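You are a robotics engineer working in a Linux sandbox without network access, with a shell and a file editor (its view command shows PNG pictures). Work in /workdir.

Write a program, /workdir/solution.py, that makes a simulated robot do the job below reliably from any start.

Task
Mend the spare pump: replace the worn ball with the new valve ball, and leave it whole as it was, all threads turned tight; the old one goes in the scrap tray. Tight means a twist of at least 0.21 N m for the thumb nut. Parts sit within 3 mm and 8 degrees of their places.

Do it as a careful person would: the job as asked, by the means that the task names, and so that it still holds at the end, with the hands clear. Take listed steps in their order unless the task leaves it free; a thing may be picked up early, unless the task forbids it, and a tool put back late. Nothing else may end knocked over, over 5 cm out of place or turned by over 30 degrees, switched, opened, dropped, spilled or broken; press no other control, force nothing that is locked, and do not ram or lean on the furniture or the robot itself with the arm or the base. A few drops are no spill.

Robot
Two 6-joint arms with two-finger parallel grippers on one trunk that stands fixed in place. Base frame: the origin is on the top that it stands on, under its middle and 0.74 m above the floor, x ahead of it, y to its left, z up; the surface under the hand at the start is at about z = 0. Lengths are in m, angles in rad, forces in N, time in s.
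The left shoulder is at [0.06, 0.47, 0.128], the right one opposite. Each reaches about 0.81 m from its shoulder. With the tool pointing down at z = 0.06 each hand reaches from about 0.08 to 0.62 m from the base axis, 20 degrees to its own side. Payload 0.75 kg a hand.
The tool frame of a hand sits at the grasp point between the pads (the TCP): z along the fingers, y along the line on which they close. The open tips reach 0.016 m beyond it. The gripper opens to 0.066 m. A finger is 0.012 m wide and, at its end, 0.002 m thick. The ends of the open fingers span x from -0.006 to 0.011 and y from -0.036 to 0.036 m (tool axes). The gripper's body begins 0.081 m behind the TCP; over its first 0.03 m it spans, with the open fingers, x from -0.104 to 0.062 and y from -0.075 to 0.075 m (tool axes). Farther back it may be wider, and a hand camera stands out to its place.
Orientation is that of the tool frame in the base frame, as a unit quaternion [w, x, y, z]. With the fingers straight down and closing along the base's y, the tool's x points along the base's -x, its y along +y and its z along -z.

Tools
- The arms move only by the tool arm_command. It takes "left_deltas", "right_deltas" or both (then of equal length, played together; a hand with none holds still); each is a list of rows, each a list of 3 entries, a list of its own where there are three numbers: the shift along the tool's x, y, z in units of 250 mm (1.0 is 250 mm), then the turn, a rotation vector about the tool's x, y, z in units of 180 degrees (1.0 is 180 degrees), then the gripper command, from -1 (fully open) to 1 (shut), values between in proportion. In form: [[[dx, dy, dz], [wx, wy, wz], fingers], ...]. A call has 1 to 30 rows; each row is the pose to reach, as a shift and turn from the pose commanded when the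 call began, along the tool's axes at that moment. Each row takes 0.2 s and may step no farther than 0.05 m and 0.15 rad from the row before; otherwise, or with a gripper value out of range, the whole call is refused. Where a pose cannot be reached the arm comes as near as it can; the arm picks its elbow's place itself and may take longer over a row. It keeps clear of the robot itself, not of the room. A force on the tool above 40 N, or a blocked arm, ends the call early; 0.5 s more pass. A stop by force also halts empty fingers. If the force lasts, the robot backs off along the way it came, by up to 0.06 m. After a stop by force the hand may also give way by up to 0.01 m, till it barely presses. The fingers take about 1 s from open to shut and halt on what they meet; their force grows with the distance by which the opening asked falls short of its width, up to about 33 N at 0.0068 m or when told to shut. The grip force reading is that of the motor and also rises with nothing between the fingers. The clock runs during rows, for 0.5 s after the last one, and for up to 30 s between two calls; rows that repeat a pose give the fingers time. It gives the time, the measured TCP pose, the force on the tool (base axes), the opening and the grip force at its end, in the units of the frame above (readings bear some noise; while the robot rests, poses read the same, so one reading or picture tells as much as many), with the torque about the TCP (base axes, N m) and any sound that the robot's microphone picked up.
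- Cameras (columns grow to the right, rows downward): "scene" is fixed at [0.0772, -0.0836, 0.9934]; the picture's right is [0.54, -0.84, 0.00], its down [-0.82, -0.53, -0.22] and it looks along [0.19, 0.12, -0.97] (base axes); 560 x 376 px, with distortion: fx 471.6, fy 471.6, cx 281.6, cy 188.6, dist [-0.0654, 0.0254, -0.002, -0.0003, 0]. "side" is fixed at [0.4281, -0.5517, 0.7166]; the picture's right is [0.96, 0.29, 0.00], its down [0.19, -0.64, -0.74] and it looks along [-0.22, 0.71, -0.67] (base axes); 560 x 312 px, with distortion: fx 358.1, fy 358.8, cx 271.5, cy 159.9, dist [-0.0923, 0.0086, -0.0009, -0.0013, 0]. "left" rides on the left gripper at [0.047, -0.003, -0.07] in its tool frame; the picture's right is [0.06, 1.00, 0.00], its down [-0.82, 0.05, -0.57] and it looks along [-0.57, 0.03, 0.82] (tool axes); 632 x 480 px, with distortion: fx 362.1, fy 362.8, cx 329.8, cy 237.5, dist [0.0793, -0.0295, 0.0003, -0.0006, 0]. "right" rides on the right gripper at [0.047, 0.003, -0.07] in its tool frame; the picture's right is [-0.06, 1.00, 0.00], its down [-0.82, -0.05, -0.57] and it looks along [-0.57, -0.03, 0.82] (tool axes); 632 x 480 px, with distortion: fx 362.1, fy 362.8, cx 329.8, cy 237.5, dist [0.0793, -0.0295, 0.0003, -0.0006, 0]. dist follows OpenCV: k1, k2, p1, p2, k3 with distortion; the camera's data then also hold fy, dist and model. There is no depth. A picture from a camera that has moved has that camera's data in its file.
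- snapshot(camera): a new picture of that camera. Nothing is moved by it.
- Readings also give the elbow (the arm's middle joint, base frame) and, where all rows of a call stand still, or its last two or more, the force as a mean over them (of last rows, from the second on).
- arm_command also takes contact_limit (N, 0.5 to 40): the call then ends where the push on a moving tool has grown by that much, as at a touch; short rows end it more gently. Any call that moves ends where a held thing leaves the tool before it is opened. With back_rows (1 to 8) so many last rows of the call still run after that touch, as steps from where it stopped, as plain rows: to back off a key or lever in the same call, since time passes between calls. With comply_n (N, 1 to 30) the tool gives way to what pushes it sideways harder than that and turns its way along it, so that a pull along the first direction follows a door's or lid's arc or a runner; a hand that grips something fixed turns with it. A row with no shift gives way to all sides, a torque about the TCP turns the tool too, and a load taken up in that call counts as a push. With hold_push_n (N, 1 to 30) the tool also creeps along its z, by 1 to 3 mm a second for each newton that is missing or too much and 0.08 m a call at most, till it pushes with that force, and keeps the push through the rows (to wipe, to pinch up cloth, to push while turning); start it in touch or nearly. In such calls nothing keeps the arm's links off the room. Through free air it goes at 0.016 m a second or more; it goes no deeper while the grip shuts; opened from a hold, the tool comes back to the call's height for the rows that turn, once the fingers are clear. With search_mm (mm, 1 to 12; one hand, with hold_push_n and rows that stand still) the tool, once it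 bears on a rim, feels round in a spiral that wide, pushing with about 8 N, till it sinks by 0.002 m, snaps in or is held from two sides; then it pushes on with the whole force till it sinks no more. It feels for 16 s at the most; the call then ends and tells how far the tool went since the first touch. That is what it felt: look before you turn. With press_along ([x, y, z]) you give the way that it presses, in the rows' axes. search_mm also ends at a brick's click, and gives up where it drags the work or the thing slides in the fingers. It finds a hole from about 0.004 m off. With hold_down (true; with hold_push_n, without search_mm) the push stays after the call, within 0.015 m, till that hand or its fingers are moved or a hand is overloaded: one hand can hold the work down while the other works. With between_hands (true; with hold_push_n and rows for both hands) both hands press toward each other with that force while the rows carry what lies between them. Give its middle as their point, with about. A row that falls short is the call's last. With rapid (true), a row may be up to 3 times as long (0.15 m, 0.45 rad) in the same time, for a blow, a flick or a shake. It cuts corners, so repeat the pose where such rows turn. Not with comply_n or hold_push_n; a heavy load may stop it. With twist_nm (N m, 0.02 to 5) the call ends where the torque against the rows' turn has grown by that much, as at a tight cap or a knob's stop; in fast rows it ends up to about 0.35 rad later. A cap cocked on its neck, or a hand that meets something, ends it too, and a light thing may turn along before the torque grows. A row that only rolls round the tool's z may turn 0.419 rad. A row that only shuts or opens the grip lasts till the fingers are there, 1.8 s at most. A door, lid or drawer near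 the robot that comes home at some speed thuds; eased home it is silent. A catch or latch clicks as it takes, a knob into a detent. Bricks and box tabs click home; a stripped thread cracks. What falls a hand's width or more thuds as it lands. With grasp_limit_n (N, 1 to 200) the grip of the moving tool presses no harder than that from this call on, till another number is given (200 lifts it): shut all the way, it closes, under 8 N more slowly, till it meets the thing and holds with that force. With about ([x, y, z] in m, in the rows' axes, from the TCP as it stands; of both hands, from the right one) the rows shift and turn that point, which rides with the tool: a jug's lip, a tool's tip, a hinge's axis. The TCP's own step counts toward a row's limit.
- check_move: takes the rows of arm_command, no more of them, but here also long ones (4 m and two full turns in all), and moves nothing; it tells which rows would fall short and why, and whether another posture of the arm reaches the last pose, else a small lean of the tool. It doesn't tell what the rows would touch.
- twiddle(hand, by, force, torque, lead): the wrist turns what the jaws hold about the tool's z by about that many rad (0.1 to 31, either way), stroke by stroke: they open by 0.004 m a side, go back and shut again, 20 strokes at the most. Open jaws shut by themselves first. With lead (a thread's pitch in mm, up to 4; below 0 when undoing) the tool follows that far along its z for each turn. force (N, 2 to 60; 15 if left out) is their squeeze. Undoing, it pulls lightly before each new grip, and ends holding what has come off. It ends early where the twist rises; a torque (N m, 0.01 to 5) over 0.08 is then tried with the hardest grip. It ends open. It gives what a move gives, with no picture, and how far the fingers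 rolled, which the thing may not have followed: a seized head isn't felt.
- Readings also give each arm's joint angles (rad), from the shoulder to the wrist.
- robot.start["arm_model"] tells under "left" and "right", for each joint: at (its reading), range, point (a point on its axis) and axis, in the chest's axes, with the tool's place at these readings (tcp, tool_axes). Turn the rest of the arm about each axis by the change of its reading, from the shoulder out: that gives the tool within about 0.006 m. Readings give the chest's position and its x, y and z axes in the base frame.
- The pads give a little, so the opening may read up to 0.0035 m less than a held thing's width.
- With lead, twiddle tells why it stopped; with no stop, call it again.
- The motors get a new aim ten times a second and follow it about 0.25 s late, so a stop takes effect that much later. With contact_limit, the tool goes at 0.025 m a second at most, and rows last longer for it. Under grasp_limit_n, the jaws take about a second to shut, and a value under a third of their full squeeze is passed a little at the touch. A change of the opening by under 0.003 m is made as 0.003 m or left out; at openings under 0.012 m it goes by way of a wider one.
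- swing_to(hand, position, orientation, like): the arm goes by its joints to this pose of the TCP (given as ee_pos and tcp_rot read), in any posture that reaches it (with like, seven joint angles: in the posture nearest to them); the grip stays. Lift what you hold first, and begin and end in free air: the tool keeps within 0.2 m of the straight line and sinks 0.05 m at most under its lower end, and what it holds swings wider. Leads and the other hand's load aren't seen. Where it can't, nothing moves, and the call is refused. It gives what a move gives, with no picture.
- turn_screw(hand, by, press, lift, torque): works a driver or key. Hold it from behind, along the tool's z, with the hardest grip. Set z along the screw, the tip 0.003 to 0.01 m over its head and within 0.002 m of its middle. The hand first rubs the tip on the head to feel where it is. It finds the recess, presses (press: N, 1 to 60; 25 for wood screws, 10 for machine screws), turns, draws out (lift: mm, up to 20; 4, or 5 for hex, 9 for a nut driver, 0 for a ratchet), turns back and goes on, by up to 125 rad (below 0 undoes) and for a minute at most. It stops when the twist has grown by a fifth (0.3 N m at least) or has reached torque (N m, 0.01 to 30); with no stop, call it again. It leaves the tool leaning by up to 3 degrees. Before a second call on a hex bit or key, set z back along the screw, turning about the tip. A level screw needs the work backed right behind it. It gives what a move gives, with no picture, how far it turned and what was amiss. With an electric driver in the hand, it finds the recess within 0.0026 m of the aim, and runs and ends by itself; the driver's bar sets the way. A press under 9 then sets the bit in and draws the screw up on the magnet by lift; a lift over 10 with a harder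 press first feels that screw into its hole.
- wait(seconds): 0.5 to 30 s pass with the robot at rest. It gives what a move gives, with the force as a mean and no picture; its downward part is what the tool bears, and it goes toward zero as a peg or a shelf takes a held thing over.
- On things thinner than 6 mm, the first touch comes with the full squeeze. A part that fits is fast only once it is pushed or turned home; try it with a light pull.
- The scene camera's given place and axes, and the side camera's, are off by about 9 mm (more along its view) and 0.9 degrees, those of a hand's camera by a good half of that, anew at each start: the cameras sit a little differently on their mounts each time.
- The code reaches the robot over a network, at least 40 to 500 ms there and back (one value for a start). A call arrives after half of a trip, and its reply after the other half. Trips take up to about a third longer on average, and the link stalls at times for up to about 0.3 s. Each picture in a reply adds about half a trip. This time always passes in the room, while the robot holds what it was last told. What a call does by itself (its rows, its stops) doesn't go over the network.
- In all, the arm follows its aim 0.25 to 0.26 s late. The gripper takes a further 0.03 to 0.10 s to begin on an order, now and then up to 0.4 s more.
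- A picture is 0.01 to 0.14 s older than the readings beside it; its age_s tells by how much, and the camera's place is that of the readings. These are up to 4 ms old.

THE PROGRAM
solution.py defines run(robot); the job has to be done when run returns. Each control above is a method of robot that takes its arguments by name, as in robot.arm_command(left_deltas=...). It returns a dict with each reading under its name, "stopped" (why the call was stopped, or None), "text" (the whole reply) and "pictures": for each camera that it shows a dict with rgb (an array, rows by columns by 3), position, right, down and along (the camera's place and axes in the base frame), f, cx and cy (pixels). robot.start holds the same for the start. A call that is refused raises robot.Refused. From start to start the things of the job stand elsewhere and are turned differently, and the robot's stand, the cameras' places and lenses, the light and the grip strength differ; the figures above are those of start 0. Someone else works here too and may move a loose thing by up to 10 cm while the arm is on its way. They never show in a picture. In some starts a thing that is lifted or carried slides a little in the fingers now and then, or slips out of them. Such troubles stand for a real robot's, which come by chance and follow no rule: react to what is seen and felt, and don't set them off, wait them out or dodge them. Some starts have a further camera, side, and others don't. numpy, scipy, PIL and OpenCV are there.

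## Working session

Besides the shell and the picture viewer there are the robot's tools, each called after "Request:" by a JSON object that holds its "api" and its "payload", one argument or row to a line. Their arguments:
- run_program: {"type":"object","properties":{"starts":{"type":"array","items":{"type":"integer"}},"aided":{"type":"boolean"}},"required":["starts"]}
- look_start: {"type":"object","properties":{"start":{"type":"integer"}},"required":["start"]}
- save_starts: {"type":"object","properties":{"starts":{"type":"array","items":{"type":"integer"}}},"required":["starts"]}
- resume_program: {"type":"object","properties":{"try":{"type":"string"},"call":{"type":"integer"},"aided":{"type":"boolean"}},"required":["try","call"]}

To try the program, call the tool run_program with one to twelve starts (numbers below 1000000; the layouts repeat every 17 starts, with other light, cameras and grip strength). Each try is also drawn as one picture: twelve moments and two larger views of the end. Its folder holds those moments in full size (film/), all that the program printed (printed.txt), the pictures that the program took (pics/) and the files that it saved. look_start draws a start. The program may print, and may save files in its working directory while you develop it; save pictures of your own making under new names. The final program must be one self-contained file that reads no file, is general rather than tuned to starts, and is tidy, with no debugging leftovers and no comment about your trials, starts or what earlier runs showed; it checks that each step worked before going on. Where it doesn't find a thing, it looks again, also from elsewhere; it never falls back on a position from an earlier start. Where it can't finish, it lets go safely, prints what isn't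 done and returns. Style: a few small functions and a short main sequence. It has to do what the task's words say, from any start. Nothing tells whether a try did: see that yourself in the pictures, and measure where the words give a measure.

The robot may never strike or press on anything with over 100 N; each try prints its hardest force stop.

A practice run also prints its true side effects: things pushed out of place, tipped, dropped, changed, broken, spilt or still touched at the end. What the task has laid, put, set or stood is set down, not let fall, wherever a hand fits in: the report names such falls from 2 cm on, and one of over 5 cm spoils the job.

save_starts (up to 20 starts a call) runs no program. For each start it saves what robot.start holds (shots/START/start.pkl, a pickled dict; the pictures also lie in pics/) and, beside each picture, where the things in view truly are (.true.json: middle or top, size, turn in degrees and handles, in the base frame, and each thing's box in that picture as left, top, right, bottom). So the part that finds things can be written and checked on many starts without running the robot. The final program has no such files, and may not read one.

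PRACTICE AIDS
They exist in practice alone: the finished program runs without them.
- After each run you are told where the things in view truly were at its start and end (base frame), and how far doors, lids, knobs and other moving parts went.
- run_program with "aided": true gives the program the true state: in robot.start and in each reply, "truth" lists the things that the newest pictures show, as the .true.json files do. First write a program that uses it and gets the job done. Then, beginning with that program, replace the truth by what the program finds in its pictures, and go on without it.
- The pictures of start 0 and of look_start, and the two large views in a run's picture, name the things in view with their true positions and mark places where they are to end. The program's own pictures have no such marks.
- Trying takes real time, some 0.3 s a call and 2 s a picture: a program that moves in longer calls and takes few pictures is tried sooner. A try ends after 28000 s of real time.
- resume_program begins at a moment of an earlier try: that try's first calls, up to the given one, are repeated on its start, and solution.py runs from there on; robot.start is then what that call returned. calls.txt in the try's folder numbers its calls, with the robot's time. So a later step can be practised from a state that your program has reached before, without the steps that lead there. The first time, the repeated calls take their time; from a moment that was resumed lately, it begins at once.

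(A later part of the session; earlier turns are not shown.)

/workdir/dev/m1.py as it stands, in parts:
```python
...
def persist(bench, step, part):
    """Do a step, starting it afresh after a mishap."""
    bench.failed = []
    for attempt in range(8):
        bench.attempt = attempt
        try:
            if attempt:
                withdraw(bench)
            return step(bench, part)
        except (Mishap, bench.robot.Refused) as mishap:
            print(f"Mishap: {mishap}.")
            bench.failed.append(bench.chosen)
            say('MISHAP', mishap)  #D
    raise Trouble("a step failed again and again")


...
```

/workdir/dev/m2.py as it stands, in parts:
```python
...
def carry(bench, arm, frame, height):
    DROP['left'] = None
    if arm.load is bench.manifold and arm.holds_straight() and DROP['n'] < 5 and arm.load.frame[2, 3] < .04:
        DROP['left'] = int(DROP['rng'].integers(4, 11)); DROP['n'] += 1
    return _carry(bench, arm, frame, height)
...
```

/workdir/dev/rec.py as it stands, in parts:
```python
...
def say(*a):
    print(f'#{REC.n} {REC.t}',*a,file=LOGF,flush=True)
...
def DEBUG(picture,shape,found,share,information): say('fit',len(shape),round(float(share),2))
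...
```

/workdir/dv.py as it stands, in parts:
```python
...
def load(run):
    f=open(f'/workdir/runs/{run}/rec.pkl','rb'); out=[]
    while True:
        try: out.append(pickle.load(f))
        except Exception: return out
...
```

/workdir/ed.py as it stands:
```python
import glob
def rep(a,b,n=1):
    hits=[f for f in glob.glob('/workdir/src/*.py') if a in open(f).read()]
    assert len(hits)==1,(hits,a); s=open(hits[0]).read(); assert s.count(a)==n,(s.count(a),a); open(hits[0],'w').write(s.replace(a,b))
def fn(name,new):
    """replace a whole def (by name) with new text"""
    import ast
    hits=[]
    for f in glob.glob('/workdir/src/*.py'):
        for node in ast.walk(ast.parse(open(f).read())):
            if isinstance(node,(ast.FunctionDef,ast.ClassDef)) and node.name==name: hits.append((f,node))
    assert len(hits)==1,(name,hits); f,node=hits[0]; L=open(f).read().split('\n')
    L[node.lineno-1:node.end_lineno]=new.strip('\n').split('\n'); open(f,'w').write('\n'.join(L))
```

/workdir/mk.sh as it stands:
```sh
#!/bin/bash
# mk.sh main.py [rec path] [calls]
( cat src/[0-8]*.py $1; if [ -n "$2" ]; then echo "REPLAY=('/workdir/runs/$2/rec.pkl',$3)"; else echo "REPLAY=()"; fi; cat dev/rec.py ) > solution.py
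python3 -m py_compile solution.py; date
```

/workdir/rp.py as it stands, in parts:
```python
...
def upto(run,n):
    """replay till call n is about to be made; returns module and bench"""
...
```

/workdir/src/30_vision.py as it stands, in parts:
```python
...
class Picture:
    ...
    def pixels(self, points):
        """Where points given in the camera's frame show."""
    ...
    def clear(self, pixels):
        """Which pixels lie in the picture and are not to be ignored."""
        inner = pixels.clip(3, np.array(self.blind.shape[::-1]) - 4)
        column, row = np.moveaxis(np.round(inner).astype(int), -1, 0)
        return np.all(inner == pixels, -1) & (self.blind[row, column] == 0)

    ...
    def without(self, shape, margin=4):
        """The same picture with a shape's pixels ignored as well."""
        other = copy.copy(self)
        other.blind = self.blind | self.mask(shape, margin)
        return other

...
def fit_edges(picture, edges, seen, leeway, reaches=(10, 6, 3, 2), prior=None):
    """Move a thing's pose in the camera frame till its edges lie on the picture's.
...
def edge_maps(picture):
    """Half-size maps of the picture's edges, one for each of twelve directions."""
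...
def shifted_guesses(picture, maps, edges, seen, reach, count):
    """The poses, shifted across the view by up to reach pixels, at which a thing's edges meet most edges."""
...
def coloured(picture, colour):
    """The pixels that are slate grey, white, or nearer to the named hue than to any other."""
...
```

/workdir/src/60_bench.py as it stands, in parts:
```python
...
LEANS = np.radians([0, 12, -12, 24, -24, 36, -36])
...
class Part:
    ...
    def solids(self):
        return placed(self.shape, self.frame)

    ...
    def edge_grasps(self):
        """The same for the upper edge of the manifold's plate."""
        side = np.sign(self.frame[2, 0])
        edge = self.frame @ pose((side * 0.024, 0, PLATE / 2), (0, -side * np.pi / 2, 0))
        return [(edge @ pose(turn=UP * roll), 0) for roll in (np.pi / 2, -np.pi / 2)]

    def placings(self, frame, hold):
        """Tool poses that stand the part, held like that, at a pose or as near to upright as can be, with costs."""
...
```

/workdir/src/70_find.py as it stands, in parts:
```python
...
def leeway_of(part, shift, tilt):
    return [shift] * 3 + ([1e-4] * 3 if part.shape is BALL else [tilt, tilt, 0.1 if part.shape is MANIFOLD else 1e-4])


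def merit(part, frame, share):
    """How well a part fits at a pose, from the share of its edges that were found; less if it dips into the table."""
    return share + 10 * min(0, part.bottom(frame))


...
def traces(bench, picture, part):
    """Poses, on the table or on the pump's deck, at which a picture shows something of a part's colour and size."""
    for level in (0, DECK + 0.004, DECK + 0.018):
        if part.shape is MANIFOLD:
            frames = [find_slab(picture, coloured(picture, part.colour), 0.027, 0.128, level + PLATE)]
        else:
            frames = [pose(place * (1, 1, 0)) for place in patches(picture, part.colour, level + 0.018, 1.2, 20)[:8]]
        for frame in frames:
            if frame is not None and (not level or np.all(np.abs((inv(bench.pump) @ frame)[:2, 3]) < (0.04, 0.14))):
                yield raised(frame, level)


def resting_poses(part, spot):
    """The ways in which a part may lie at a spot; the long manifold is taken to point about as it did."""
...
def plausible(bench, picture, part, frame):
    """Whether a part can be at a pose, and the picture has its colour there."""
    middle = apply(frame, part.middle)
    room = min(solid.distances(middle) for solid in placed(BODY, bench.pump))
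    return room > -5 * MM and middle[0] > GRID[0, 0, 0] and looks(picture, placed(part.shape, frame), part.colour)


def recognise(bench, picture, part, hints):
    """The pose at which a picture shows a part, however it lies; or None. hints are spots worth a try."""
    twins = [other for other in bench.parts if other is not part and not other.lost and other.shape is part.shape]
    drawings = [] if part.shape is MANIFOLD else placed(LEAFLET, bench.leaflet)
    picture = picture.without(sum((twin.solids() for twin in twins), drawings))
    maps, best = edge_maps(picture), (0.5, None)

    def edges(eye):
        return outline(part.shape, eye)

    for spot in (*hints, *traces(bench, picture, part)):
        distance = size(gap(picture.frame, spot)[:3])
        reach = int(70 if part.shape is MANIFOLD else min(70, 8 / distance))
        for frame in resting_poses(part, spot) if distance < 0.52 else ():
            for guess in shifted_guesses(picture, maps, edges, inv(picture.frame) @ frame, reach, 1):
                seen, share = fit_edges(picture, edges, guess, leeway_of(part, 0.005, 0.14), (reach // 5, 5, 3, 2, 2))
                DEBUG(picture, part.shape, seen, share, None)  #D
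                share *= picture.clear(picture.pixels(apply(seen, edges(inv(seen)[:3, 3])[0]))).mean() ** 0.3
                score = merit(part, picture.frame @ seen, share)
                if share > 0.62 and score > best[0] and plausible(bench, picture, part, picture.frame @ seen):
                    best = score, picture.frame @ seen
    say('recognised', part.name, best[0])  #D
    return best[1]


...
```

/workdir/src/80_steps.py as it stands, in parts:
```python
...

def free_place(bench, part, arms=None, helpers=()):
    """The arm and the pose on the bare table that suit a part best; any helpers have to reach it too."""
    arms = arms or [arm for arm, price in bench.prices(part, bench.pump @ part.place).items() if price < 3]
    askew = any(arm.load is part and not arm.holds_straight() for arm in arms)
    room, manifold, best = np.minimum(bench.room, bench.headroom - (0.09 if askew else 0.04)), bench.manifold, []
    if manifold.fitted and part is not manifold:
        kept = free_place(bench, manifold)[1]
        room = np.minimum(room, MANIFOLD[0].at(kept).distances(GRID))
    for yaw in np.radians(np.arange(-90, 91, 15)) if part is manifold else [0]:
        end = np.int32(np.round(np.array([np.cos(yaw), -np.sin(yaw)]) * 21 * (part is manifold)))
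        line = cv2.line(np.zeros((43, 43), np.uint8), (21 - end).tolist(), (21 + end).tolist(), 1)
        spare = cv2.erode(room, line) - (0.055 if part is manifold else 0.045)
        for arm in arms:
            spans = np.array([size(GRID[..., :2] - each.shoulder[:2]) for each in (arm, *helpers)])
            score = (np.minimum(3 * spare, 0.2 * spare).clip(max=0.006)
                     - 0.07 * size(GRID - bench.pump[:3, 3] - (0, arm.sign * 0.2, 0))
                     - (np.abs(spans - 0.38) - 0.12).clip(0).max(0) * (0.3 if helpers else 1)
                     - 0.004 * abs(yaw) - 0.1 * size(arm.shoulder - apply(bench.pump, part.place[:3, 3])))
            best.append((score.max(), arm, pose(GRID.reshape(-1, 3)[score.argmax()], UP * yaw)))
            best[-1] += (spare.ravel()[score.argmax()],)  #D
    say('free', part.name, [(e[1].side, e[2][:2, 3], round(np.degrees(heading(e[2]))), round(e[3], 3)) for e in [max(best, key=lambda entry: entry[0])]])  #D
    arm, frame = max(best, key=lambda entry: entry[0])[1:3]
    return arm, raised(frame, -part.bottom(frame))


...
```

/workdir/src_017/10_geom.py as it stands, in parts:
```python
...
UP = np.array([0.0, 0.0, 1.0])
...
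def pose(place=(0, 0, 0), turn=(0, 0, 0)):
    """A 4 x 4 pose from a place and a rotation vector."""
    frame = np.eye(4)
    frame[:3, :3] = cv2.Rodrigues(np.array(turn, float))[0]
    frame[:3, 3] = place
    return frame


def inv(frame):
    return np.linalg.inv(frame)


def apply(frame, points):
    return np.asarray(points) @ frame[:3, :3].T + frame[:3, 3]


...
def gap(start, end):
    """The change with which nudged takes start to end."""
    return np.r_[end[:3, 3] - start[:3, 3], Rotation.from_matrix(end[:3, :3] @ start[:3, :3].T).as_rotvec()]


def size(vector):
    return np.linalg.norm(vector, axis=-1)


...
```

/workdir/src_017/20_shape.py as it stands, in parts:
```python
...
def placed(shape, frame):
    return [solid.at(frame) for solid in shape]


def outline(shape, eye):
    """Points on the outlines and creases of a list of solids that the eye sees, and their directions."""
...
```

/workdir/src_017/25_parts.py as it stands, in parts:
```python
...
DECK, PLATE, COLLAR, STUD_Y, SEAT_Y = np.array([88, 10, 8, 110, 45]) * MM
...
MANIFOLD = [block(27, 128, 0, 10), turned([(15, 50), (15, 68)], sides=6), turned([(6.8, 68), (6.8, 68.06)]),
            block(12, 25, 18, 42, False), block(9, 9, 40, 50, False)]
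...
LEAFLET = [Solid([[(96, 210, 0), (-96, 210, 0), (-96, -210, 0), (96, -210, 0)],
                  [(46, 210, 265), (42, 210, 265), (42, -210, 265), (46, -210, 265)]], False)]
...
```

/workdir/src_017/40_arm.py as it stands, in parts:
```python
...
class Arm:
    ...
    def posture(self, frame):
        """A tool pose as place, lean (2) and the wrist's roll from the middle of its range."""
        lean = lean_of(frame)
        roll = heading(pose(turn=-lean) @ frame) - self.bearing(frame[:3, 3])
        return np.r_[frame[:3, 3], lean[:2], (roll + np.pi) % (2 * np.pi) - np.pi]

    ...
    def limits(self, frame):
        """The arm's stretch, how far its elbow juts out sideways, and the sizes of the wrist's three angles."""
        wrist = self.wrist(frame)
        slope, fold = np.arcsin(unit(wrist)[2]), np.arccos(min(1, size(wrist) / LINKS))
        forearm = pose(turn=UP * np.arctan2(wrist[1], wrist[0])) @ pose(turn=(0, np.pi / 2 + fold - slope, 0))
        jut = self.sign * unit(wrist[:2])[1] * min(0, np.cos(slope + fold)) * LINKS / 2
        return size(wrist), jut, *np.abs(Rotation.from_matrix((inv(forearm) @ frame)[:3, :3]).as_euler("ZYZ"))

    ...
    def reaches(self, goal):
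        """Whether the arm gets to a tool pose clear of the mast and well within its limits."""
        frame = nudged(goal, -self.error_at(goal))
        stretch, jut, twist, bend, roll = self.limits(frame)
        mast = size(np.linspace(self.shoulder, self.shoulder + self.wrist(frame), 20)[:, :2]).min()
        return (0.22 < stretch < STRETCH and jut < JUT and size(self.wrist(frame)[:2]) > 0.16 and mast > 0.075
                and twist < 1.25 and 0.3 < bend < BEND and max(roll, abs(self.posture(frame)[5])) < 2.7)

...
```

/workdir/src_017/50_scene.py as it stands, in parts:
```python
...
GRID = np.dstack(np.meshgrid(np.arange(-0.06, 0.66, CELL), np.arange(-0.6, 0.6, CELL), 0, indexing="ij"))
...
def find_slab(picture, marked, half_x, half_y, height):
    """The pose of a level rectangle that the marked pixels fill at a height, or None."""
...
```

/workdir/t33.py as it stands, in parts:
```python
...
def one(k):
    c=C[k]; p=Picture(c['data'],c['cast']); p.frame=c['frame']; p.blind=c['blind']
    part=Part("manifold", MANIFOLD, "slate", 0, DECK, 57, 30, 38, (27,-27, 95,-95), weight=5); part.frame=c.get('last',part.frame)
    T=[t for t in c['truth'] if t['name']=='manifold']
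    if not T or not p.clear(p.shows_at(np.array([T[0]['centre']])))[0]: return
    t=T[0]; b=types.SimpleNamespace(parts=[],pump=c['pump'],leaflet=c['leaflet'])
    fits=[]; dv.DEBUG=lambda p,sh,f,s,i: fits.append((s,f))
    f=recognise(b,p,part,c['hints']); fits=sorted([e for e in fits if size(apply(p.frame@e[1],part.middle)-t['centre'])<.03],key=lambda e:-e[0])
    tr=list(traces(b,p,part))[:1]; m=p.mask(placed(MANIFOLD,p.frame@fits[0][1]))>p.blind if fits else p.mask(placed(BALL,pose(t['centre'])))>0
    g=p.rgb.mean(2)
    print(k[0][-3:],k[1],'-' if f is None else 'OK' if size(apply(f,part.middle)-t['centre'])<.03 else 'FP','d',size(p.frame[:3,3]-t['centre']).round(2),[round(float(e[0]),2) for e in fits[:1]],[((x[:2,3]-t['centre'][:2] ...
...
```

```bash
cd /workdir && python3 - <<'E'
from ed import *
rep('''            frames = [find_slab(picture, coloured(picture, part.colour), 0.027, 0.128, level + PLATE)]
''','''            frames = [find_slab(picture, coloured(picture, part.colour), 0.027, half, level + height)
                      for half, height in ((0.128, PLATE), (0.078, 0.035))]
''')
fn('recognise','''def recognise(bench, picture, part, hints):
    """The pose at which a picture shows a part, however it lies; or None. hints are spots worth a try."""
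    twins = [other for other in bench.parts if other is not part and not other.lost and other.shape is part.shape]
    drawings = [] if part.shape is MANIFOLD else placed(LEAFLET, bench.leaflet)
    picture = picture.without(sum((twin.solids() for twin in twins), drawings))
    maps, best = edge_maps(picture), (0.5, None)

    def edges(eye):
        return outline(part.shape, eye)

    spots = *hints, *traces(bench, picture, part)
    for frame in itertools.chain([part.frame], *(resting_poses(part, spot) for spot in spots)):
        distance = size(gap(picture.frame, frame)[:3])
        reach = int(70 if part.shape is MANIFOLD else min(70, 8 / distance))
        for guess in shifted_guesses(picture, maps, edges, inv(picture.frame) @ frame, reach, int(distance < 0.52)):
            seen, share = fit_edges(picture, edges, guess, leeway_of(part, 0.005, 0.14), (reach // 5, 5, 3, 2, 2))
            DEBUG(picture, part.shape, seen, share, None)  #D
            share *= picture.clear(picture.pixels(apply(seen, edges(inv(seen)[:3, 3])[0]))).mean() ** 0.3
            score = merit(part, picture.frame @ seen, share)
            if share > 0.62 and score > best[0] and plausible(bench, picture, part, picture.frame @ seen):
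                best = score, picture.frame @ seen
    say('recognised', part.name, best[0])  #D
    return best[1]
''')
E
OMP_NUM_THREADS=1 python3 t33.py | sort | cut -c1-70
```

```text
147 171 OK d 0.34 [0.87] [([0.03, 0.03], -1)] hints 0 [ 0.009 -0.091] 
147 173 OK d 0.34 [0.86] [([0.04, 0.02], -1)] hints 0 [ 0.008 -0.092] 
147 214 OK d 0.16 [0.92] [([0.05, 0.0], 2)] hints -2 [ 0.011 -0.087] 0
147 219 OK d 0.29 [0.86] [([-0.05, 0.01], -2)] hints 0 [ 0.01  -0.088]
147 221 OK d 0.28 [0.91] [([-0.02, 0.01], 0)] hints 0 [ 0.012 -0.088] 
149 433 OK d 0.31 [0.98] [([-0.01, -0.0], 1)] hints 0 [-0.    -0.085] 
149 454 OK d 0.28 [0.83] [([-0.01, -0.04], 1)] hints 0 [ 0.006 -0.082]
149 456 OK d 0.33 [0.98] [([-0.01, -0.0], 1)] hints 0 [-0.003 -0.087] 
150 192 OK d 0.34 [0.92] [([0.02, 0.07], 0)] hints 0 [ 0.005 -0.089] 0
150 194 OK d 0.33 [0.84] [([0.03, 0.0], 0)] hints 0 [ 0.002 -0.087] 0.
156 206 OK d 0.26 [0.89] [([0.04, -0.03], 1)] hints 0 [ 0.013 -0.083] 
158 246 OK d 0.17 [0.91] [([0.0, 0.0], 2)] hints -2 [ 0.014 -0.091] 0.
159 247 OK d 0.3 [0.86] [([-0.02, 0.01], -2)] hints 0 [ 0.007 -0.088] 
159 256 OK d 0.34 [0.88] [([-0.01, 0.0], 0)] hints 0 [ 0.006 -0.083] 0
159 260 OK d 0.3 [0.91] [([-0.01, 0.01], 2)] hints 0 [ 0.009 -0.083] 0
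159 265 OK d 0.39 [0.82] [([-0.03, 0.07], 6)] hints 0 [ 0.001 -0.082] 
161 267 OK d 0.29 [0.84] [([0.02, -0.05], -2)] hints 0 [ 0.01  -0.086]
162 272 OK d 0.29 [0.89] [([0.01, 0.0], 0)] hints 0 [ 0.008 -0.09 ] 0.
162 275 OK d 0.42 [0.88] [([0.0, -0.0], 0)] hints 0 [ 0.006 -0.089] 0.
162 283 - d 0.4 [] [] hints 0 [ 0.007 -0.094] 0.55 0.83
162 286 OK d 0.3 [0.86] [([-0.0, -0.01], 2)] hints 0 [ 0.01  -0.088] 0
162 294 OK d 0.28 [0.85] [([0.01, 0.01], 0)] hints 0 [ 0.01 -0.09] 0.9
162 301 OK d 0.52 [0.85] [([0.0, 0.0], 0)] hints 0 [ 0.007 -0.083] 0.6
162 309 - d 0.55 [] [([-0.33, -0.1], 50)] hints 0 [ 0.008 -0.09 ] 0.92
162 318 OK d 0.32 [0.79] [([-0.0, -0.07], 6)] hints 0 [ 0.008 -0.091] 
168 288 OK d 0.27 [0.8] [([0.0, 0.0], -1)] hints 1 [-0.024 -0.092] 0.9
168 290 OK d 0.17 [0.83] [([-0.0, -0.0], 1)] hints -2 [-0.018 -0.083] 
```

```bash
cd /workdir && cat > t37.py <<'E'
from rp import *
np.set_printoptions(precision=2,suppress=True,linewidth=200)
R=load('024_start166'); S,b=upto('024_start166',276); a=b.arms[0]
print(R[0]['arm_model']['left']['range'])
aim=a.aim
for n in (276,277):
    rows=list(R[n][1].values())[0]
    for k,r in enumerate(rows):
        f=aim@S.pose(np.array(r[0])*.25,np.array(r[1])*np.pi)
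        if k%3==1: print(n,k+1,a.posture(f),np.array(a.limits(f)))
    aim=f; print(R[n][2]['left_joint angles'])
E
OMP_NUM_THREADS=1 python3 t37.py
```

```text
[[-3.05433, 3.05433], [-1.81514, 1.22173], [0.0, 0.0], [0.03491, 3.10669], [-3.05433, 3.05433], [-1.8326, 2.19911], [-3.05433, 3.05433]]
276 2 [ 0.1118  0.1092  0.1245 -0.0195 -0.0789 -0.3869] [ 0.4089 -0.      0.0817  1.2142  0.3174]
276 5 [ 0.1118  0.1092  0.237  -0.0195 -0.0789 -0.3869] [ 0.4732 -0.      0.0765  1.5786  0.3466]
276 8 [ 0.1006  0.1204  0.237  -0.0858 -0.1403 -0.0596] [ 0.4525 -0.      0.1371  1.496   0.0219]
276 11 [ 0.0895  0.1315  0.237  -0.152  -0.2017  0.2677] [ 0.4324 -0.      0.2082  1.426   0.4035]
276 14 [ 0.0783  0.1426  0.237  -0.2183 -0.2631  0.595 ] [0.4132 0.0162 0.2909 1.371  0.7989]
276 17 [ 0.0675  0.1398  0.237  -0.2846 -0.3245  0.9223] [0.4042 0.0216 0.3832 1.3257 1.1985]
276 20 [ 0.0557  0.1339  0.237  -0.3509 -0.3859  1.2495] [0.398  0.0212 0.484  1.292  1.6038]
[1.848, -0.227, 0.0, 1.906, -0.473, 1.288, 1.602]
277 2 [ 0.0471  0.1324  0.237  -0.3951 -0.4269  1.4677] [0.3928 0.0213 0.5552 1.2792 1.8784]
277 5 [ 0.0336  0.1337  0.237  -0.4613 -0.4883  1.795 ] [0.3837 0.0217 0.6647 1.2773 2.2946]
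277 8 [ 0.0196  0.1391  0.237  -0.5276 -0.5497  2.1223] [0.3735 0.0216 0.7728 1.2979 2.7116]
277 11 [ 0.0057  0.1496  0.237  -0.5939 -0.6111  2.4496] [0.3617 0.0215 0.8733 1.3433 3.1254]
277 14 [ 0.0063  0.182   0.1712 -0.616  -0.6316  2.5587] [0.2975 0.0216 0.942  1.2669 2.7995]
277 17 [ 0.0115  0.2095  0.0725 -0.616  -0.6316  2.5587] [ 0.2319 -0.      1.0608  1.085   2.3892]
[2.187, -0.241, 0.0, 2.051, -0.843, 1.318, 3.053]
```

```bash
cd /workdir && python3 - <<'E'
from ed import *
rep('''            best.append((score.max(), arm, pose(GRID.reshape(-1, 3)[score.argmax()], UP * yaw)))
''','''            frame = pose(GRID.reshape(-1, 3)[score.argmax()], UP * yaw)
            best.append((score.max() + 0.1 * (askew and comes_easy(arm, frame)), arm, frame))
''')
rep('''def free_place(''','''def comes_easy(arm, frame):
    """Whether an arm can stand its load at a pose with its wrist far from the ends of its range."""
    return any(not cost and arm.reaches(tool) and abs(arm.posture(tool)[5]) < 2
               for tool, cost in arm.load.placings(frame, arm.hold))


def free_place(''')
rep('''        return [(edge @ pose(turn=UP * roll), 0) for roll in (np.pi / 2, -np.pi / 2)]
''','''        for roll, lean in itertools.product((np.pi / 2, -np.pi / 2), LEANS):
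            yield edge @ pose(turn=UP * roll) @ pose(turn=(0, lean, 0)), 30 * abs(lean)
''')
E
sed -i "s/DROP\['n'\] < 5/DROP['n'] < 4/; s/integers(4, 11)/integers(5, 11)/" dev/drop2.py; cat dev/m1.py dev/drop2.py | sed 's/^            print(f"Mishap: {mishap}.")/            pass/' > dev/m2.py; ./mk.sh dev/m1.py; for r in 017_start132 017_start138; do OMP_NUM_THREADS=1 python3 mock.py $r 2>&1 | tail -3 | cut -c1-200 & done; wait; ./mk.sh dev/m2.py
```

```text
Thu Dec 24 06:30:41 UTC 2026
017_start138 The pump is mended.
wall 27 cpu 27 06:31:09
worn ball left 11.6 [ -12. -21. -143.];new ball left 10.7 [-35. 9. -53.];new ball left 11.8 [-17. -17. 22.];new ball left 12.5 [-17. -17. 22.];
017_start132 The pump is mended.
wall 30 cpu 29 06:31:11
new ball right 14.6 [31. 18. 35.];
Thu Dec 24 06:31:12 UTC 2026
```

Request:
{"api": "run_program", "payload": {
  "starts": [156,158,159,161,162,166,168,167],
  "aided": true
}}

```text
start 156: the program ran to its end; ended at 447 s after 294 calls; force stops 0; side effects: pump manifold is still touched; pump manifold was dropped, not set down; picture: runs/025_start156/film.png
truly, at the start (base frame, m): valve ball middle [0.195, -0.158, 0.011], turned -2.0 degrees; manifold middle [0.285, -0.04, 0.122], turned -90.0 degrees; thumb nut middle [0.285, 0.07, 0.11], turned -90.0 degrees; thumb nut middle [0.285, -0.15, 0.11], turned -90.0 degrees; pump scrap top [0.32, 0.238, 0.004], turned -71.0 degrees; ball rest middle [0.365, -0.29, 0.006], turned -90.0 degrees; scrap tray middle [0.32, 0.238, 0.015], turned -71.0 degrees; leaflet middle [0.603, -0.008, 0.133], turned -86.0 degrees
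truly, at the end (base frame, m): valve ball middle [0.285, 0.005, 0.108], turned -90.0 degrees; ball cage middle [0.285, 0.005, 0.111], turned -90.0 degrees; valve ball middle [0.201, -0.104, 0.011], turned -122.0 degrees; ball cage middle [0.285, -0.085, 0.111], turned -90.0 degrees; manifold middle [0.279, -0.441, 0.24], turned 179.0 degrees; thumb nut middle [0.177, 0.203, 0.012], turned -98.0 degrees; thumb nut middle [0.258, -0.276, 0.012], turned -163.0 degrees; worn ball middle [0.285, -0.085, 0.108], turned -90.0 degrees; pump scrap top [0.32, 0.238, 0.004], turned -71.0 degrees; ball rest middle [0.365, -0.29, 0.006], turned -90.0 degrees; scrap tray middle [0.32, 0.238, 0.015], turned -71.0 degrees; sealed spares carton middle [0.645, -0.405, 0.015], turned -94.0 degrees; sealed lacquer tin middle [0.655, 0.49, 0.039], turned -45.0 degrees
a step failed again and again
wall 737 cpu 90 06:44:37

start 158: the program ran to its end; ended at 659 s after 319 calls; force stops 0; side effects: none; picture: runs/025_start158/film.png
truly, at the start (base frame, m): valve ball middle [0.137, -0.198, 0.011], turned -30.0 degrees; manifold middle [0.185, 0.06, 0.122], turned -90.0 degrees; thumb nut middle [0.185, 0.17, 0.11], turned -90.0 degrees; thumb nut middle [0.185, -0.05, 0.11], turned -90.0 degrees; pump scrap top [0.313, 0.113, 0.004], turned 19.0 degrees; scrap tray middle [0.313, 0.113, 0.015], turned 19.0 degrees; ball rest middle [0.265, -0.19, 0.006], turned -90.0 degrees; leaflet middle [0.517, 0.08, 0.133], turned -94.0 degrees
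truly, at the end (base frame, m): valve ball middle [0.185, 0.105, 0.108], turned -90.0 degrees; ball cage middle [0.185, 0.105, 0.111], turned -90.0 degrees; valve seat middle [0.185, 0.015, 0.092], turned -90.0 degrees; valve ball middle [0.137, -0.198, 0.011], turned -30.0 degrees; ball cage middle [0.185, 0.015, 0.111], turned -90.0 degrees; manifold middle [0.318, 0.175, 0.035], turned -70.0 degrees; thumb nut middle [0.245, 0.282, 0.012], turned 23.0 degrees; thumb nut middle [0.329, -0.052, 0.012], turned -78.0 degrees; worn ball middle [0.185, 0.015, 0.108], turned -90.0 degrees; pump scrap top [0.317, 0.105, 0.004], turned 19.0 degrees; ball rest middle [0.265, -0.19, 0.006], turned -90.0 degrees; sealed spares carton middle [0.545, 0.425, 0.015], turned -84.0 degrees; sealed spares carton middle [0.545, -0.305, 0.015], turned -94.0 degrees; painted swatch middle [0.565, -0.46, 0.009], turned -120.0 degrees; sealed lacquer tin middle [0.555, 0.59, 0.039], turned -45.0 degrees; scrap tray middle [0.317, 0.105, 0.015], turned 19.0 degrees
the manifold is nowhere to be seen
wall 981 cpu 166 06:48:04

start 159: the program ran to its end; ended at 461 s after 244 calls; force stops 0; side effects: pump manifold is still touched; picture: runs/025_start159/film.png
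truly, at the start (base frame, m): valve ball middle [0.38, -0.078, 0.011], turned -170.0 degrees; manifold middle [0.235, 0.01, 0.122], turned -90.0 degrees; thumb nut middle [0.235, 0.12, 0.11], turned -90.0 degrees; thumb nut middle [0.235, -0.1, 0.11], turned -90.0 degrees; pump scrap top [0.324, 0.236, 0.004], turned 66.0 degrees; scrap tray middle [0.324, 0.236, 0.015], turned 66.0 degrees; ball rest middle [0.315, -0.24, 0.006], turned -90.0 degrees; leaflet middle [0.53, 0.008, 0.133], turned -94.0 degrees
truly, at the end (base frame, m): valve seat middle [0.235, 0.055, 0.092], turned -90.0 degrees; valve ball middle [0.235, 0.055, 0.108], turned -90.0 degrees; ball cage middle [0.235, 0.055, 0.111], turned -90.0 degrees; valve seat middle [0.235, -0.035, 0.092], turned -90.0 degrees; valve ball middle [0.38, -0.078, 0.011], turned -170.0 degrees; ball cage middle [0.235, -0.035, 0.111], turned -90.0 degrees; manifold middle [0.283, 0.396, 0.244], turned 0.0 degrees; thumb nut middle [0.192, 0.23, 0.012], turned 145.0 degrees; thumb nut middle [0.204, -0.235, 0.012], turned -160.0 degrees; worn ball middle [0.235, -0.035, 0.108], turned -90.0 degrees; pump scrap top [0.324, 0.236, 0.004], turned 66.0 degrees; scrap tray middle [0.324, 0.236, 0.015], turned 66.0 degrees; ball rest middle [0.315, -0.24, 0.006], turned -90.0 degrees; sealed spares carton middle [0.595, 0.375, 0.015], turned -84.0 degrees; sealed lacquer tin middle [0.605, 0.54, 0.039], turned -45.0 degrees; sealed spares carton middle [0.595, -0.355, 0.015], turned -94.0 degrees
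a step failed again and again
wall 668 cpu 46 06:43:21

start 161: the program ran to its end; ended at 755 s after 392 calls; force stops 0; side effects: pump manifold was dropped, not set down; picture: runs/025_start161/film.png
truly, at the start (base frame, m): valve ball middle [0.36, 0.009, 0.011], turned -64.0 degrees; manifold middle [0.235, 0.01, 0.122], turned -90.0 degrees; thumb nut middle [0.235, 0.12, 0.11], turned -90.0 degrees; thumb nut middle [0.235, -0.1, 0.11], turned -90.0 degrees; pump scrap top [0.271, 0.222, 0.004], turned 19.0 degrees; scrap tray middle [0.271, 0.222, 0.015], turned 19.0 degrees; leaflet middle [0.541, -0.01, 0.133], turned -79.0 degrees; ball rest middle [0.315, -0.24, 0.006], turned -90.0 degrees
truly, at the end (base frame, m): valve seat middle [0.235, 0.055, 0.092], turned -90.0 degrees; valve ball middle [0.235, 0.055, 0.108], turned -90.0 degrees; ball cage middle [0.235, 0.055, 0.111], turned -90.0 degrees; valve seat middle [0.235, -0.035, 0.092], turned -90.0 degrees; valve ball middle [0.36, 0.009, 0.011], turned -64.0 degrees; ball cage middle [0.235, -0.035, 0.111], turned -90.0 degrees; manifold middle [0.234, 0.011, 0.122], turned -90.0 degrees; thumb nut middle [0.301, 0.371, 0.012], turned -63.0 degrees; thumb nut middle [0.215, -0.231, 0.012], turned -161.0 degrees; worn ball middle [0.235, -0.035, 0.108], turned -90.0 degrees; pump scrap top [0.271, 0.222, 0.004], turned 19.0 degrees; ball rest middle [0.315, -0.24, 0.006], turned -90.0 degrees; scrap tray middle [0.271, 0.222, 0.015], turned 19.0 degrees; sealed spares carton middle [0.595, -0.355, 0.015], turned -94.0 degrees; sealed spares carton middle [0.595, 0.375, 0.015], turned -84.0 degrees; sealed lacquer tin middle [0.605, 0.54, 0.039], turned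 -45.0 degrees
done
wall 1069 cpu 148 06:49:30

start 162: the program ran to its end; ended at 578 s after 313 calls; force stops 0; side effects: pump manifold was dropped, not set down; picture: runs/025_start162/film.png
truly, at the start (base frame, m): valve ball middle [0.326, -0.143, 0.011], turned -38.0 degrees; manifold middle [0.185, 0.06, 0.122], turned -90.0 degrees; thumb nut middle [0.185, 0.17, 0.11], turned -90.0 degrees; thumb nut middle [0.185, -0.05, 0.11], turned -90.0 degrees; pump scrap top [0.325, 0.073, 0.004], turned -65.0 degrees; leaflet middle [0.515, 0.089, 0.133], turned -89.0 degrees; ball rest middle [0.265, -0.19, 0.006], turned -90.0 degrees; scrap tray middle [0.325, 0.073, 0.015], turned -65.0 degrees; sealed spares carton middle [0.545, 0.425, 0.015], turned -84.0 degrees; sealed spares carton middle [0.545, -0.305, 0.015], turned -94.0 degrees
truly, at the end (base frame, m): valve ball middle [0.326, -0.143, 0.011], turned -38.0 degrees; manifold middle [0.185, 0.061, 0.122], turned -90.0 degrees; thumb nut middle [0.217, 0.283, 0.013], turned -114.0 degrees; thumb nut middle [0.155, -0.182, 0.012], turned -166.0 degrees; pump scrap top [0.325, 0.071, 0.004], turned -65.0 degrees; ball rest middle [0.265, -0.19, 0.006], turned -90.0 degrees; sealed spares carton middle [0.545, 0.425, 0.015], turned -84.0 degrees; sealed spares carton middle [0.545, -0.305, 0.015], turned -94.0 degrees; painted swatch middle [0.565, -0.46, 0.009], turned -120.0 degrees; sealed lacquer tin middle [0.555, 0.59, 0.039], turned -45.0 degrees; sealed lacquer tin middle [0.555, -0.69, 0.039], turned -113.0 degrees; scrap tray middle [0.325, 0.071, 0.015], turned -65.0 degrees; leaflet middle [0.515, 0.089, 0.133], turned -89.0 degrees
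done
wall 875 cpu 100 06:46:18

start 166: the program ran to its end; ended at 520 s after 312 calls; force stops 0; side effects: pump manifold was dropped, not set down; picture: runs/025_start166/film.png
truly, at the start (base frame, m): valve ball middle [0.09, -0.025, 0.011], turned 23.0 degrees; manifold middle [0.235, 0.06, 0.122], turned -90.0 degrees; thumb nut middle [0.235, 0.17, 0.11], turned -90.0 degrees; thumb nut middle [0.235, -0.05, 0.11], turned -90.0 degrees; pump scrap top [0.304, 0.279, 0.004], turned 7.0 degrees; scrap tray middle [0.304, 0.279, 0.015], turned 7.0 degrees; ball rest middle [0.315, -0.19, 0.006], turned -90.0 degrees; leaflet middle [0.503, 0.088, 0.133], turned -85.0 degrees; sealed spares carton middle [0.595, 0.425, 0.015], turned -84.0 degrees
truly, at the end (base frame, m): valve ball middle [0.09, -0.025, 0.011], turned 23.0 degrees; manifold middle [0.235, 0.061, 0.122], turned -90.0 degrees; thumb nut middle [0.317, 0.408, 0.012], turned -60.0 degrees; thumb nut middle [0.222, -0.168, 0.012], turned 111.0 degrees; pump scrap top [0.304, 0.279, 0.004], turned 7.0 degrees; scrap tray middle [0.304, 0.279, 0.015], turned 7.0 degrees; ball rest middle [0.315, -0.19, 0.006], turned -90.0 degrees; sealed spares carton middle [0.595, 0.425, 0.015], turned -84.0 degrees; sealed spares carton middle [0.595, -0.305, 0.015], turned -94.0 degrees; painted swatch middle [0.615, -0.46, 0.009], turned -120.0 degrees; sealed lacquer tin middle [0.605, 0.59, 0.039], turned -45.0 degrees; leaflet middle [0.503, 0.088, 0.133], turned -85.0 degrees
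done
wall 822 cpu 101 06:46:01

start 168: the program ran to its end; ended at 494 s after 307 calls; force stops 0; side effects: none; picture: runs/025_start168/film.png
truly, at the start (base frame, m): valve ball middle [0.274, 0.118, 0.011], turned 132.0 degrees; manifold middle [0.135, 0.01, 0.122], turned -90.0 degrees; thumb nut middle [0.135, 0.12, 0.11], turned -90.0 degrees; thumb nut middle [0.135, -0.1, 0.11], turned -90.0 degrees; pump scrap top [0.084, 0.193, 0.004], turned -158.0 degrees; sealed spares carton middle [0.495, -0.355, 0.015], turned -94.0 degrees; sealed spares carton middle [0.495, 0.375, 0.015], turned -84.0 degrees; painted swatch middle [0.515, -0.51, 0.009], turned -120.0 degrees; leaflet middle [0.412, -0.002, 0.133], turned -80.0 degrees; ball rest middle [0.215, -0.24, 0.006], turned -90.0 degrees; scrap tray middle [0.084, 0.193, 0.015], turned -158.0 degrees; sealed lacquer tin middle [0.505, 0.54, 0.039], turned -45.0 degrees; sealed lacquer tin middle [0.505, -0.74, 0.039], turned -113.0 degrees
truly, at the end (base frame, m): valve ball middle [0.135, 0.055, 0.108], turned -90.0 degrees; ball cage middle [0.135, 0.055, 0.111], turned -90.0 degrees; valve ball middle [0.274, 0.118, 0.011], turned 132.0 degrees; ball cage middle [0.135, -0.035, 0.111], turned -90.0 degrees; manifold middle [0.329, 0.409, 0.034], turned -44.0 degrees; thumb nut middle [0.21, 0.224, 0.012], turned -20.0 degrees; thumb nut middle [0.136, -0.224, 0.012], turned -163.0 degrees; worn ball middle [0.135, -0.035, 0.108], turned -90.0 degrees; pump scrap top [0.083, 0.193, 0.004], turned -158.0 degrees; ball rest middle [0.215, -0.24, 0.006], turned -90.0 degrees; sealed spares carton middle [0.495, 0.375, 0.015], turned -84.0 degrees; sealed lacquer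 tin middle [0.505, 0.54, 0.039], turned -45.0 degrees; sealed spares carton middle [0.495, -0.355, 0.015], turned -94.0 degrees; painted swatch middle [0.515, -0.51, 0.009], turned -120.0 degrees; scrap tray middle [0.083, 0.193, 0.015], turned -158.0 degrees
a step failed again and again
wall 812 cpu 95 06:45:15

start 167: the program ran to its end; ended at 493 s after 282 calls; force stops 0; side effects: pump manifold is still touched; pump manifold was dropped, not set down; picture: runs/025_start167/film.png
truly, at the start (base frame, m): valve ball middle [0.298, -0.095, 0.011], turned 169.0 degrees; manifold middle [0.185, -0.04, 0.122], turned -90.0 degrees; thumb nut middle [0.185, 0.07, 0.11], turned -90.0 degrees; thumb nut middle [0.185, -0.15, 0.11], turned -90.0 degrees; pump scrap top [0.166, 0.222, 0.004], turned 177.0 degrees; leaflet middle [0.495, -0.078, 0.133], turned -93.0 degrees; ball rest middle [0.265, -0.29, 0.006], turned -90.0 degrees; scrap tray middle [0.166, 0.222, 0.015], turned 177.0 degrees; sealed spares carton middle [0.545, -0.405, 0.015], turned -94.0 degrees
truly, at the end (base frame, m): valve seat middle [0.185, 0.005, 0.092], turned -90.0 degrees; valve ball middle [0.185, 0.005, 0.108], turned -90.0 degrees; ball cage middle [0.185, 0.005, 0.111], turned -90.0 degrees; valve seat middle [0.185, -0.085, 0.092], turned -90.0 degrees; valve ball middle [0.298, -0.095, 0.011], turned 169.0 degrees; ball cage middle [0.185, -0.085, 0.111], turned -90.0 degrees; manifold middle [-0.017, -0.306, 0.024], turned -164.0 degrees; thumb nut middle [0.33, 0.175, 0.012], turned -110.0 degrees; thumb nut middle [0.373, -0.392, 0.012], turned -174.0 degrees; worn ball middle [0.185, -0.085, 0.108], turned -90.0 degrees; pump scrap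 top [0.166, 0.222, 0.004], turned 177.0 degrees; ball rest middle [0.265, -0.29, 0.006], turned -90.0 degrees; scrap tray middle [0.166, 0.222, 0.015], turned 177.0 degrees; sealed lacquer tin middle [0.555, 0.49, 0.039], turned -45.0 degrees; sealed spares carton middle [0.545, 0.325, 0.015], turned -84.0 degrees
a step failed again and again
wall 808 cpu 120 06:45:44
```

```bash
cd /workdir && ls && wc -l src/*.py dev/m1.py && ls -d runs/025* && for s in 156 159; do echo == $s; grep -E "MISHAP|plan|free|found" runs/025_start$s/log.txt | cut -c1-220 | tail -40; done
```

```text
__pycache__
an1.py
an2.py
an3.py
ba.py
cache
cache_cage.pkl
cache_side.pkl
cands.pkl
cs.py
dev
dv.py
ed.py
fing.pkl
fing.py
fing2.py
fing3.py
lag.pkl
lg.sh
mk.sh
mkstate.py
mock.py
mont.py
p1.py
pics
rp.py
runs
shots
sm.sh
solution.py
src
src_015
src_017
src_v1
start0
t1.py
t10.py
t11.py
t12.py
t13.py
t14.py
t15.py
t16.py
t17.py
t18.py
t19.py
t2.py
t20.py
t21.py
t22.py
t23.py
t24.py
t25.py
t26.py
t27.py
t28.py
t29.py
t3.py
t30.py
t31.py
t32.py
t33.py
t33b.py
t34.py
t35.py
t36.py
t37.py
t4.py
t5.py
t6.py
t7.py
t8.py
t9.py
tab.py
tmp_res.pkl
view
   77 src/10_geom.py
   72 src/20_shape.py
   28 src/25_parts.py
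  270 src/30_vision.py
  258 src/40_arm.py
   67 src/50_scene.py
  192 src/60_bench.py
  251 src/70_find.py
  259 src/80_steps.py
   53 dev/m1.py
 1527 total
runs/025_start156
runs/025_start158
runs/025_start159
runs/025_start161
runs/025_start162
runs/025_start166
runs/025_start167
runs/025_start168
== 156
#127 195.3 free right nut [('right', array([ 0.27 , -0.275]), 0, np.float64(0.024))]
#128 195.3 free manifold [('right', array([ 0.12 , -0.215]), 30, np.float64(0.003))]
#128 195.3 free right nut [('right', array([ 0.27 , -0.275]), 0, np.float64(0.024))]
#128 195.3 plan right nut right 2.9 [  1.  -2. -49.]
#143 216.0 free manifold [('right', array([ 0.12 , -0.215]), 30, np.float64(0.003))]
#143 216.0 plan manifold right 6.5 [  0.  -0. -61.]
#160 231.4 free manifold [('right', array([ 0.12 , -0.215]), 30, np.float64(0.003))]
#160 231.4 plan manifold right 3.5 [ -0.   0. -47.]
#175 247.9 plan cage right 5.8 [ 0. -0.  2.]
#177 252.7 plan other cage right 8.4 [ 0. -0. -3.]
#179 254.9 plan manifold right 3.7 [  0.  -0. -46.]
#191 264.7 plan manifold right 6.6 [  0.   0. -61.]
#193 268.8 MISHAP the manifold slipped out of the fingers
#197 278.8 found manifold NOT SEEN
#200 289.5 found manifold [-167.2 -146.5   27.5] tilt [-55.5 -12.7] yaw 12.9 true [-194. -161.   24.] 96
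#200 289.5 plan manifold right 2.8 [ 2. -6. 26.]
#211 307.4 free manifold [('right', array([ 0.49, -0.41]), -45, np.float64(-0.028))]
#211 307.4 plan manifold right 12.3 [37. 37. 39.]
#228 331.5 plan manifold right 5.0 [ -0.  -0. -55.]
#239 341.9 plan manifold right 16.7 [ -2.   1. -61.]
#241 346.4 MISHAP the manifold slipped out of the fingers
#245 354.2 found manifold [ 187.7 -357.4    0.1] tilt [-0.  -0.4] yaw -45.8 true [ 194. -350.   34.] 0
#245 354.2 plan manifold right 4.4 [ -0.  -0. -55.]
#256 375.2 plan manifold right 27.7 [ -0.  -0. -60.]
#258 380.4 MISHAP the manifold slipped out of the fingers
#262 388.5 found manifold [ 182.1 -278.4   -0.8] tilt [ 0.4 -0.2] yaw -10.6 true [ 186. -274.   34.] 0
#262 388.5 plan manifold right 4.4 [ -0.  -0. -30.]
#273 409.4 plan manifold right 38.6 [ -0.  -0. -61.]
#275 413.8 MISHAP the manifold slipped out of the fingers
#279 423.6 found manifold [ 160.1 -199.    29.5] tilt [56.2 -9.7] yaw -9.7 true [ 198. -203.   24.] 96
#279 423.6 plan manifold right 4.6 [-0.  6. 51.]
#290 442.3 free manifold [('right', array([ 0.09, -0.16]), -30, np.float64(-0.021))]
#290 442.3 MISHAP there is no room for a hand round the manifold
#292 446.5 free manifold [('right', array([ 0.09, -0.16]), -30, np.float64(-0.021))]
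#292 446.5 MISHAP there is no room for a hand round the manifold
#293 446.5 free manifold [('right', array([ 0.09, -0.16]), -30, np.float64(-0.021))]
#293 446.5 MISHAP there is no room for a hand round the manifold
#294 446.5 free manifold [('right', array([ 0.09, -0.16]), -30, np.float64(-0.021))]
#294 446.5 MISHAP there is no room for a hand round the manifold
#294 446.5 free manifold [('right', array([ 0.09, -0.16]), -30, np.float64(-0.021))]
== 159
#11 17.9 plan left nut left 6.6 [ -0.  -0. -11.]
#66 124.0 free manifold [('left', array([0.11, 0.18]), 0, np.float64(-0.0))]
#66 124.0 free left nut [('left', array([0.19, 0.24]), 0, np.float64(0.007))]
#67 124.0 free manifold [('left', array([0.11, 0.18]), 0, np.float64(-0.0))]
#67 124.0 free left nut [('left', array([0.19, 0.24]), 0, np.float64(0.007))]
#67 124.0 plan left nut left 4.7 [  -0.    0. -108.]
#86 159.8 plan right nut right 6.9 [ 0. -0. 10.]
#136 263.7 free manifold [('left', array([0.105, 0.18 ]), 0, np.float64(0.003))]
#136 263.7 free right nut [('right', array([ 0.205, -0.225]), 0, np.float64(0.03))]
#137 263.7 free manifold [('left', array([0.105, 0.18 ]), 0, np.float64(0.003))]
#137 263.7 free right nut [('right', array([ 0.205, -0.225]), 0, np.float64(0.03))]
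#137 263.7 plan right nut right 2.9 [ -0.   0. -54.]
#154 292.7 free manifold [('left', array([0.105, 0.18 ]), 0, np.float64(-0.0))]
#154 292.7 plan manifold left 6.4 [ 0. -0. 69.]
#168 311.8 free manifold [('left', array([0.105, 0.18 ]), 0, np.float64(-0.0))]
#168 311.8 plan manifold left 3.6 [ 1.  0. 81.]
#184 334.2 plan cage right 6.0 [ 0. -0.  7.]
#186 340.7 plan other cage left 5.7 [-0. -0. -8.]
#189 350.2 plan manifold left 3.6 [-0. -0. 81.]
#200 364.6 plan manifold left 6.4 [ 0.  0. 69.]
#202 370.0 MISHAP the manifold slipped out of the fingers
#206 381.7 found manifold [-84.5 106.3  -3.2] tilt [ 0.3 -0.1] yaw 1.1 true [-86. 103.  34.] 0
#206 381.7 plan manifold left 6.3 [ 0. -0. 77.]
#216 405.8 plan manifold left 17.8 [ 0. -0. 69.]
#218 411.4 MISHAP the manifold slipped out of the fingers
#222 423.2 found manifold [-86.2  75.9  31.4] tilt [-56.1   9.8] yaw -9.6 true [-123.   77.   24.] 96
#222 423.2 plan manifold left 9.1 [  1.  -7. -21.]
#237 449.6 free manifold [('left', array([0.385, 0.395]), 75, np.float64(-0.01))]
#237 449.6 MISHAP there is no room for a hand round the manifold
#240 457.1 free manifold [('left', array([0.385, 0.395]), 75, np.float64(-0.01))]
#240 457.1 MISHAP there is no room for a hand round the manifold
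#241 457.1 free manifold [('left', array([0.385, 0.395]), 75, np.float64(-0.01))]
#241 457.1 MISHAP there is no room for a hand round the manifold
#242 457.1 free manifold [('left', array([0.385, 0.395]), 75, np.float64(-0.01))]
#242 457.1 MISHAP there is no room for a hand round the manifold
#243 457.1 free manifold [('left', array([0.385, 0.395]), 75, np.float64(-0.01))]
#243 457.1 MISHAP there is no room for a hand round the manifold
#244 457.1 free manifold [('left', array([0.385, 0.395]), 75, np.float64(-0.01))]
#244 457.1 MISHAP there is no room for a hand round the manifold
#244 457.1 free manifold [('left', array([0.385, 0.395]), 75, np.float64(-0.01))]
```

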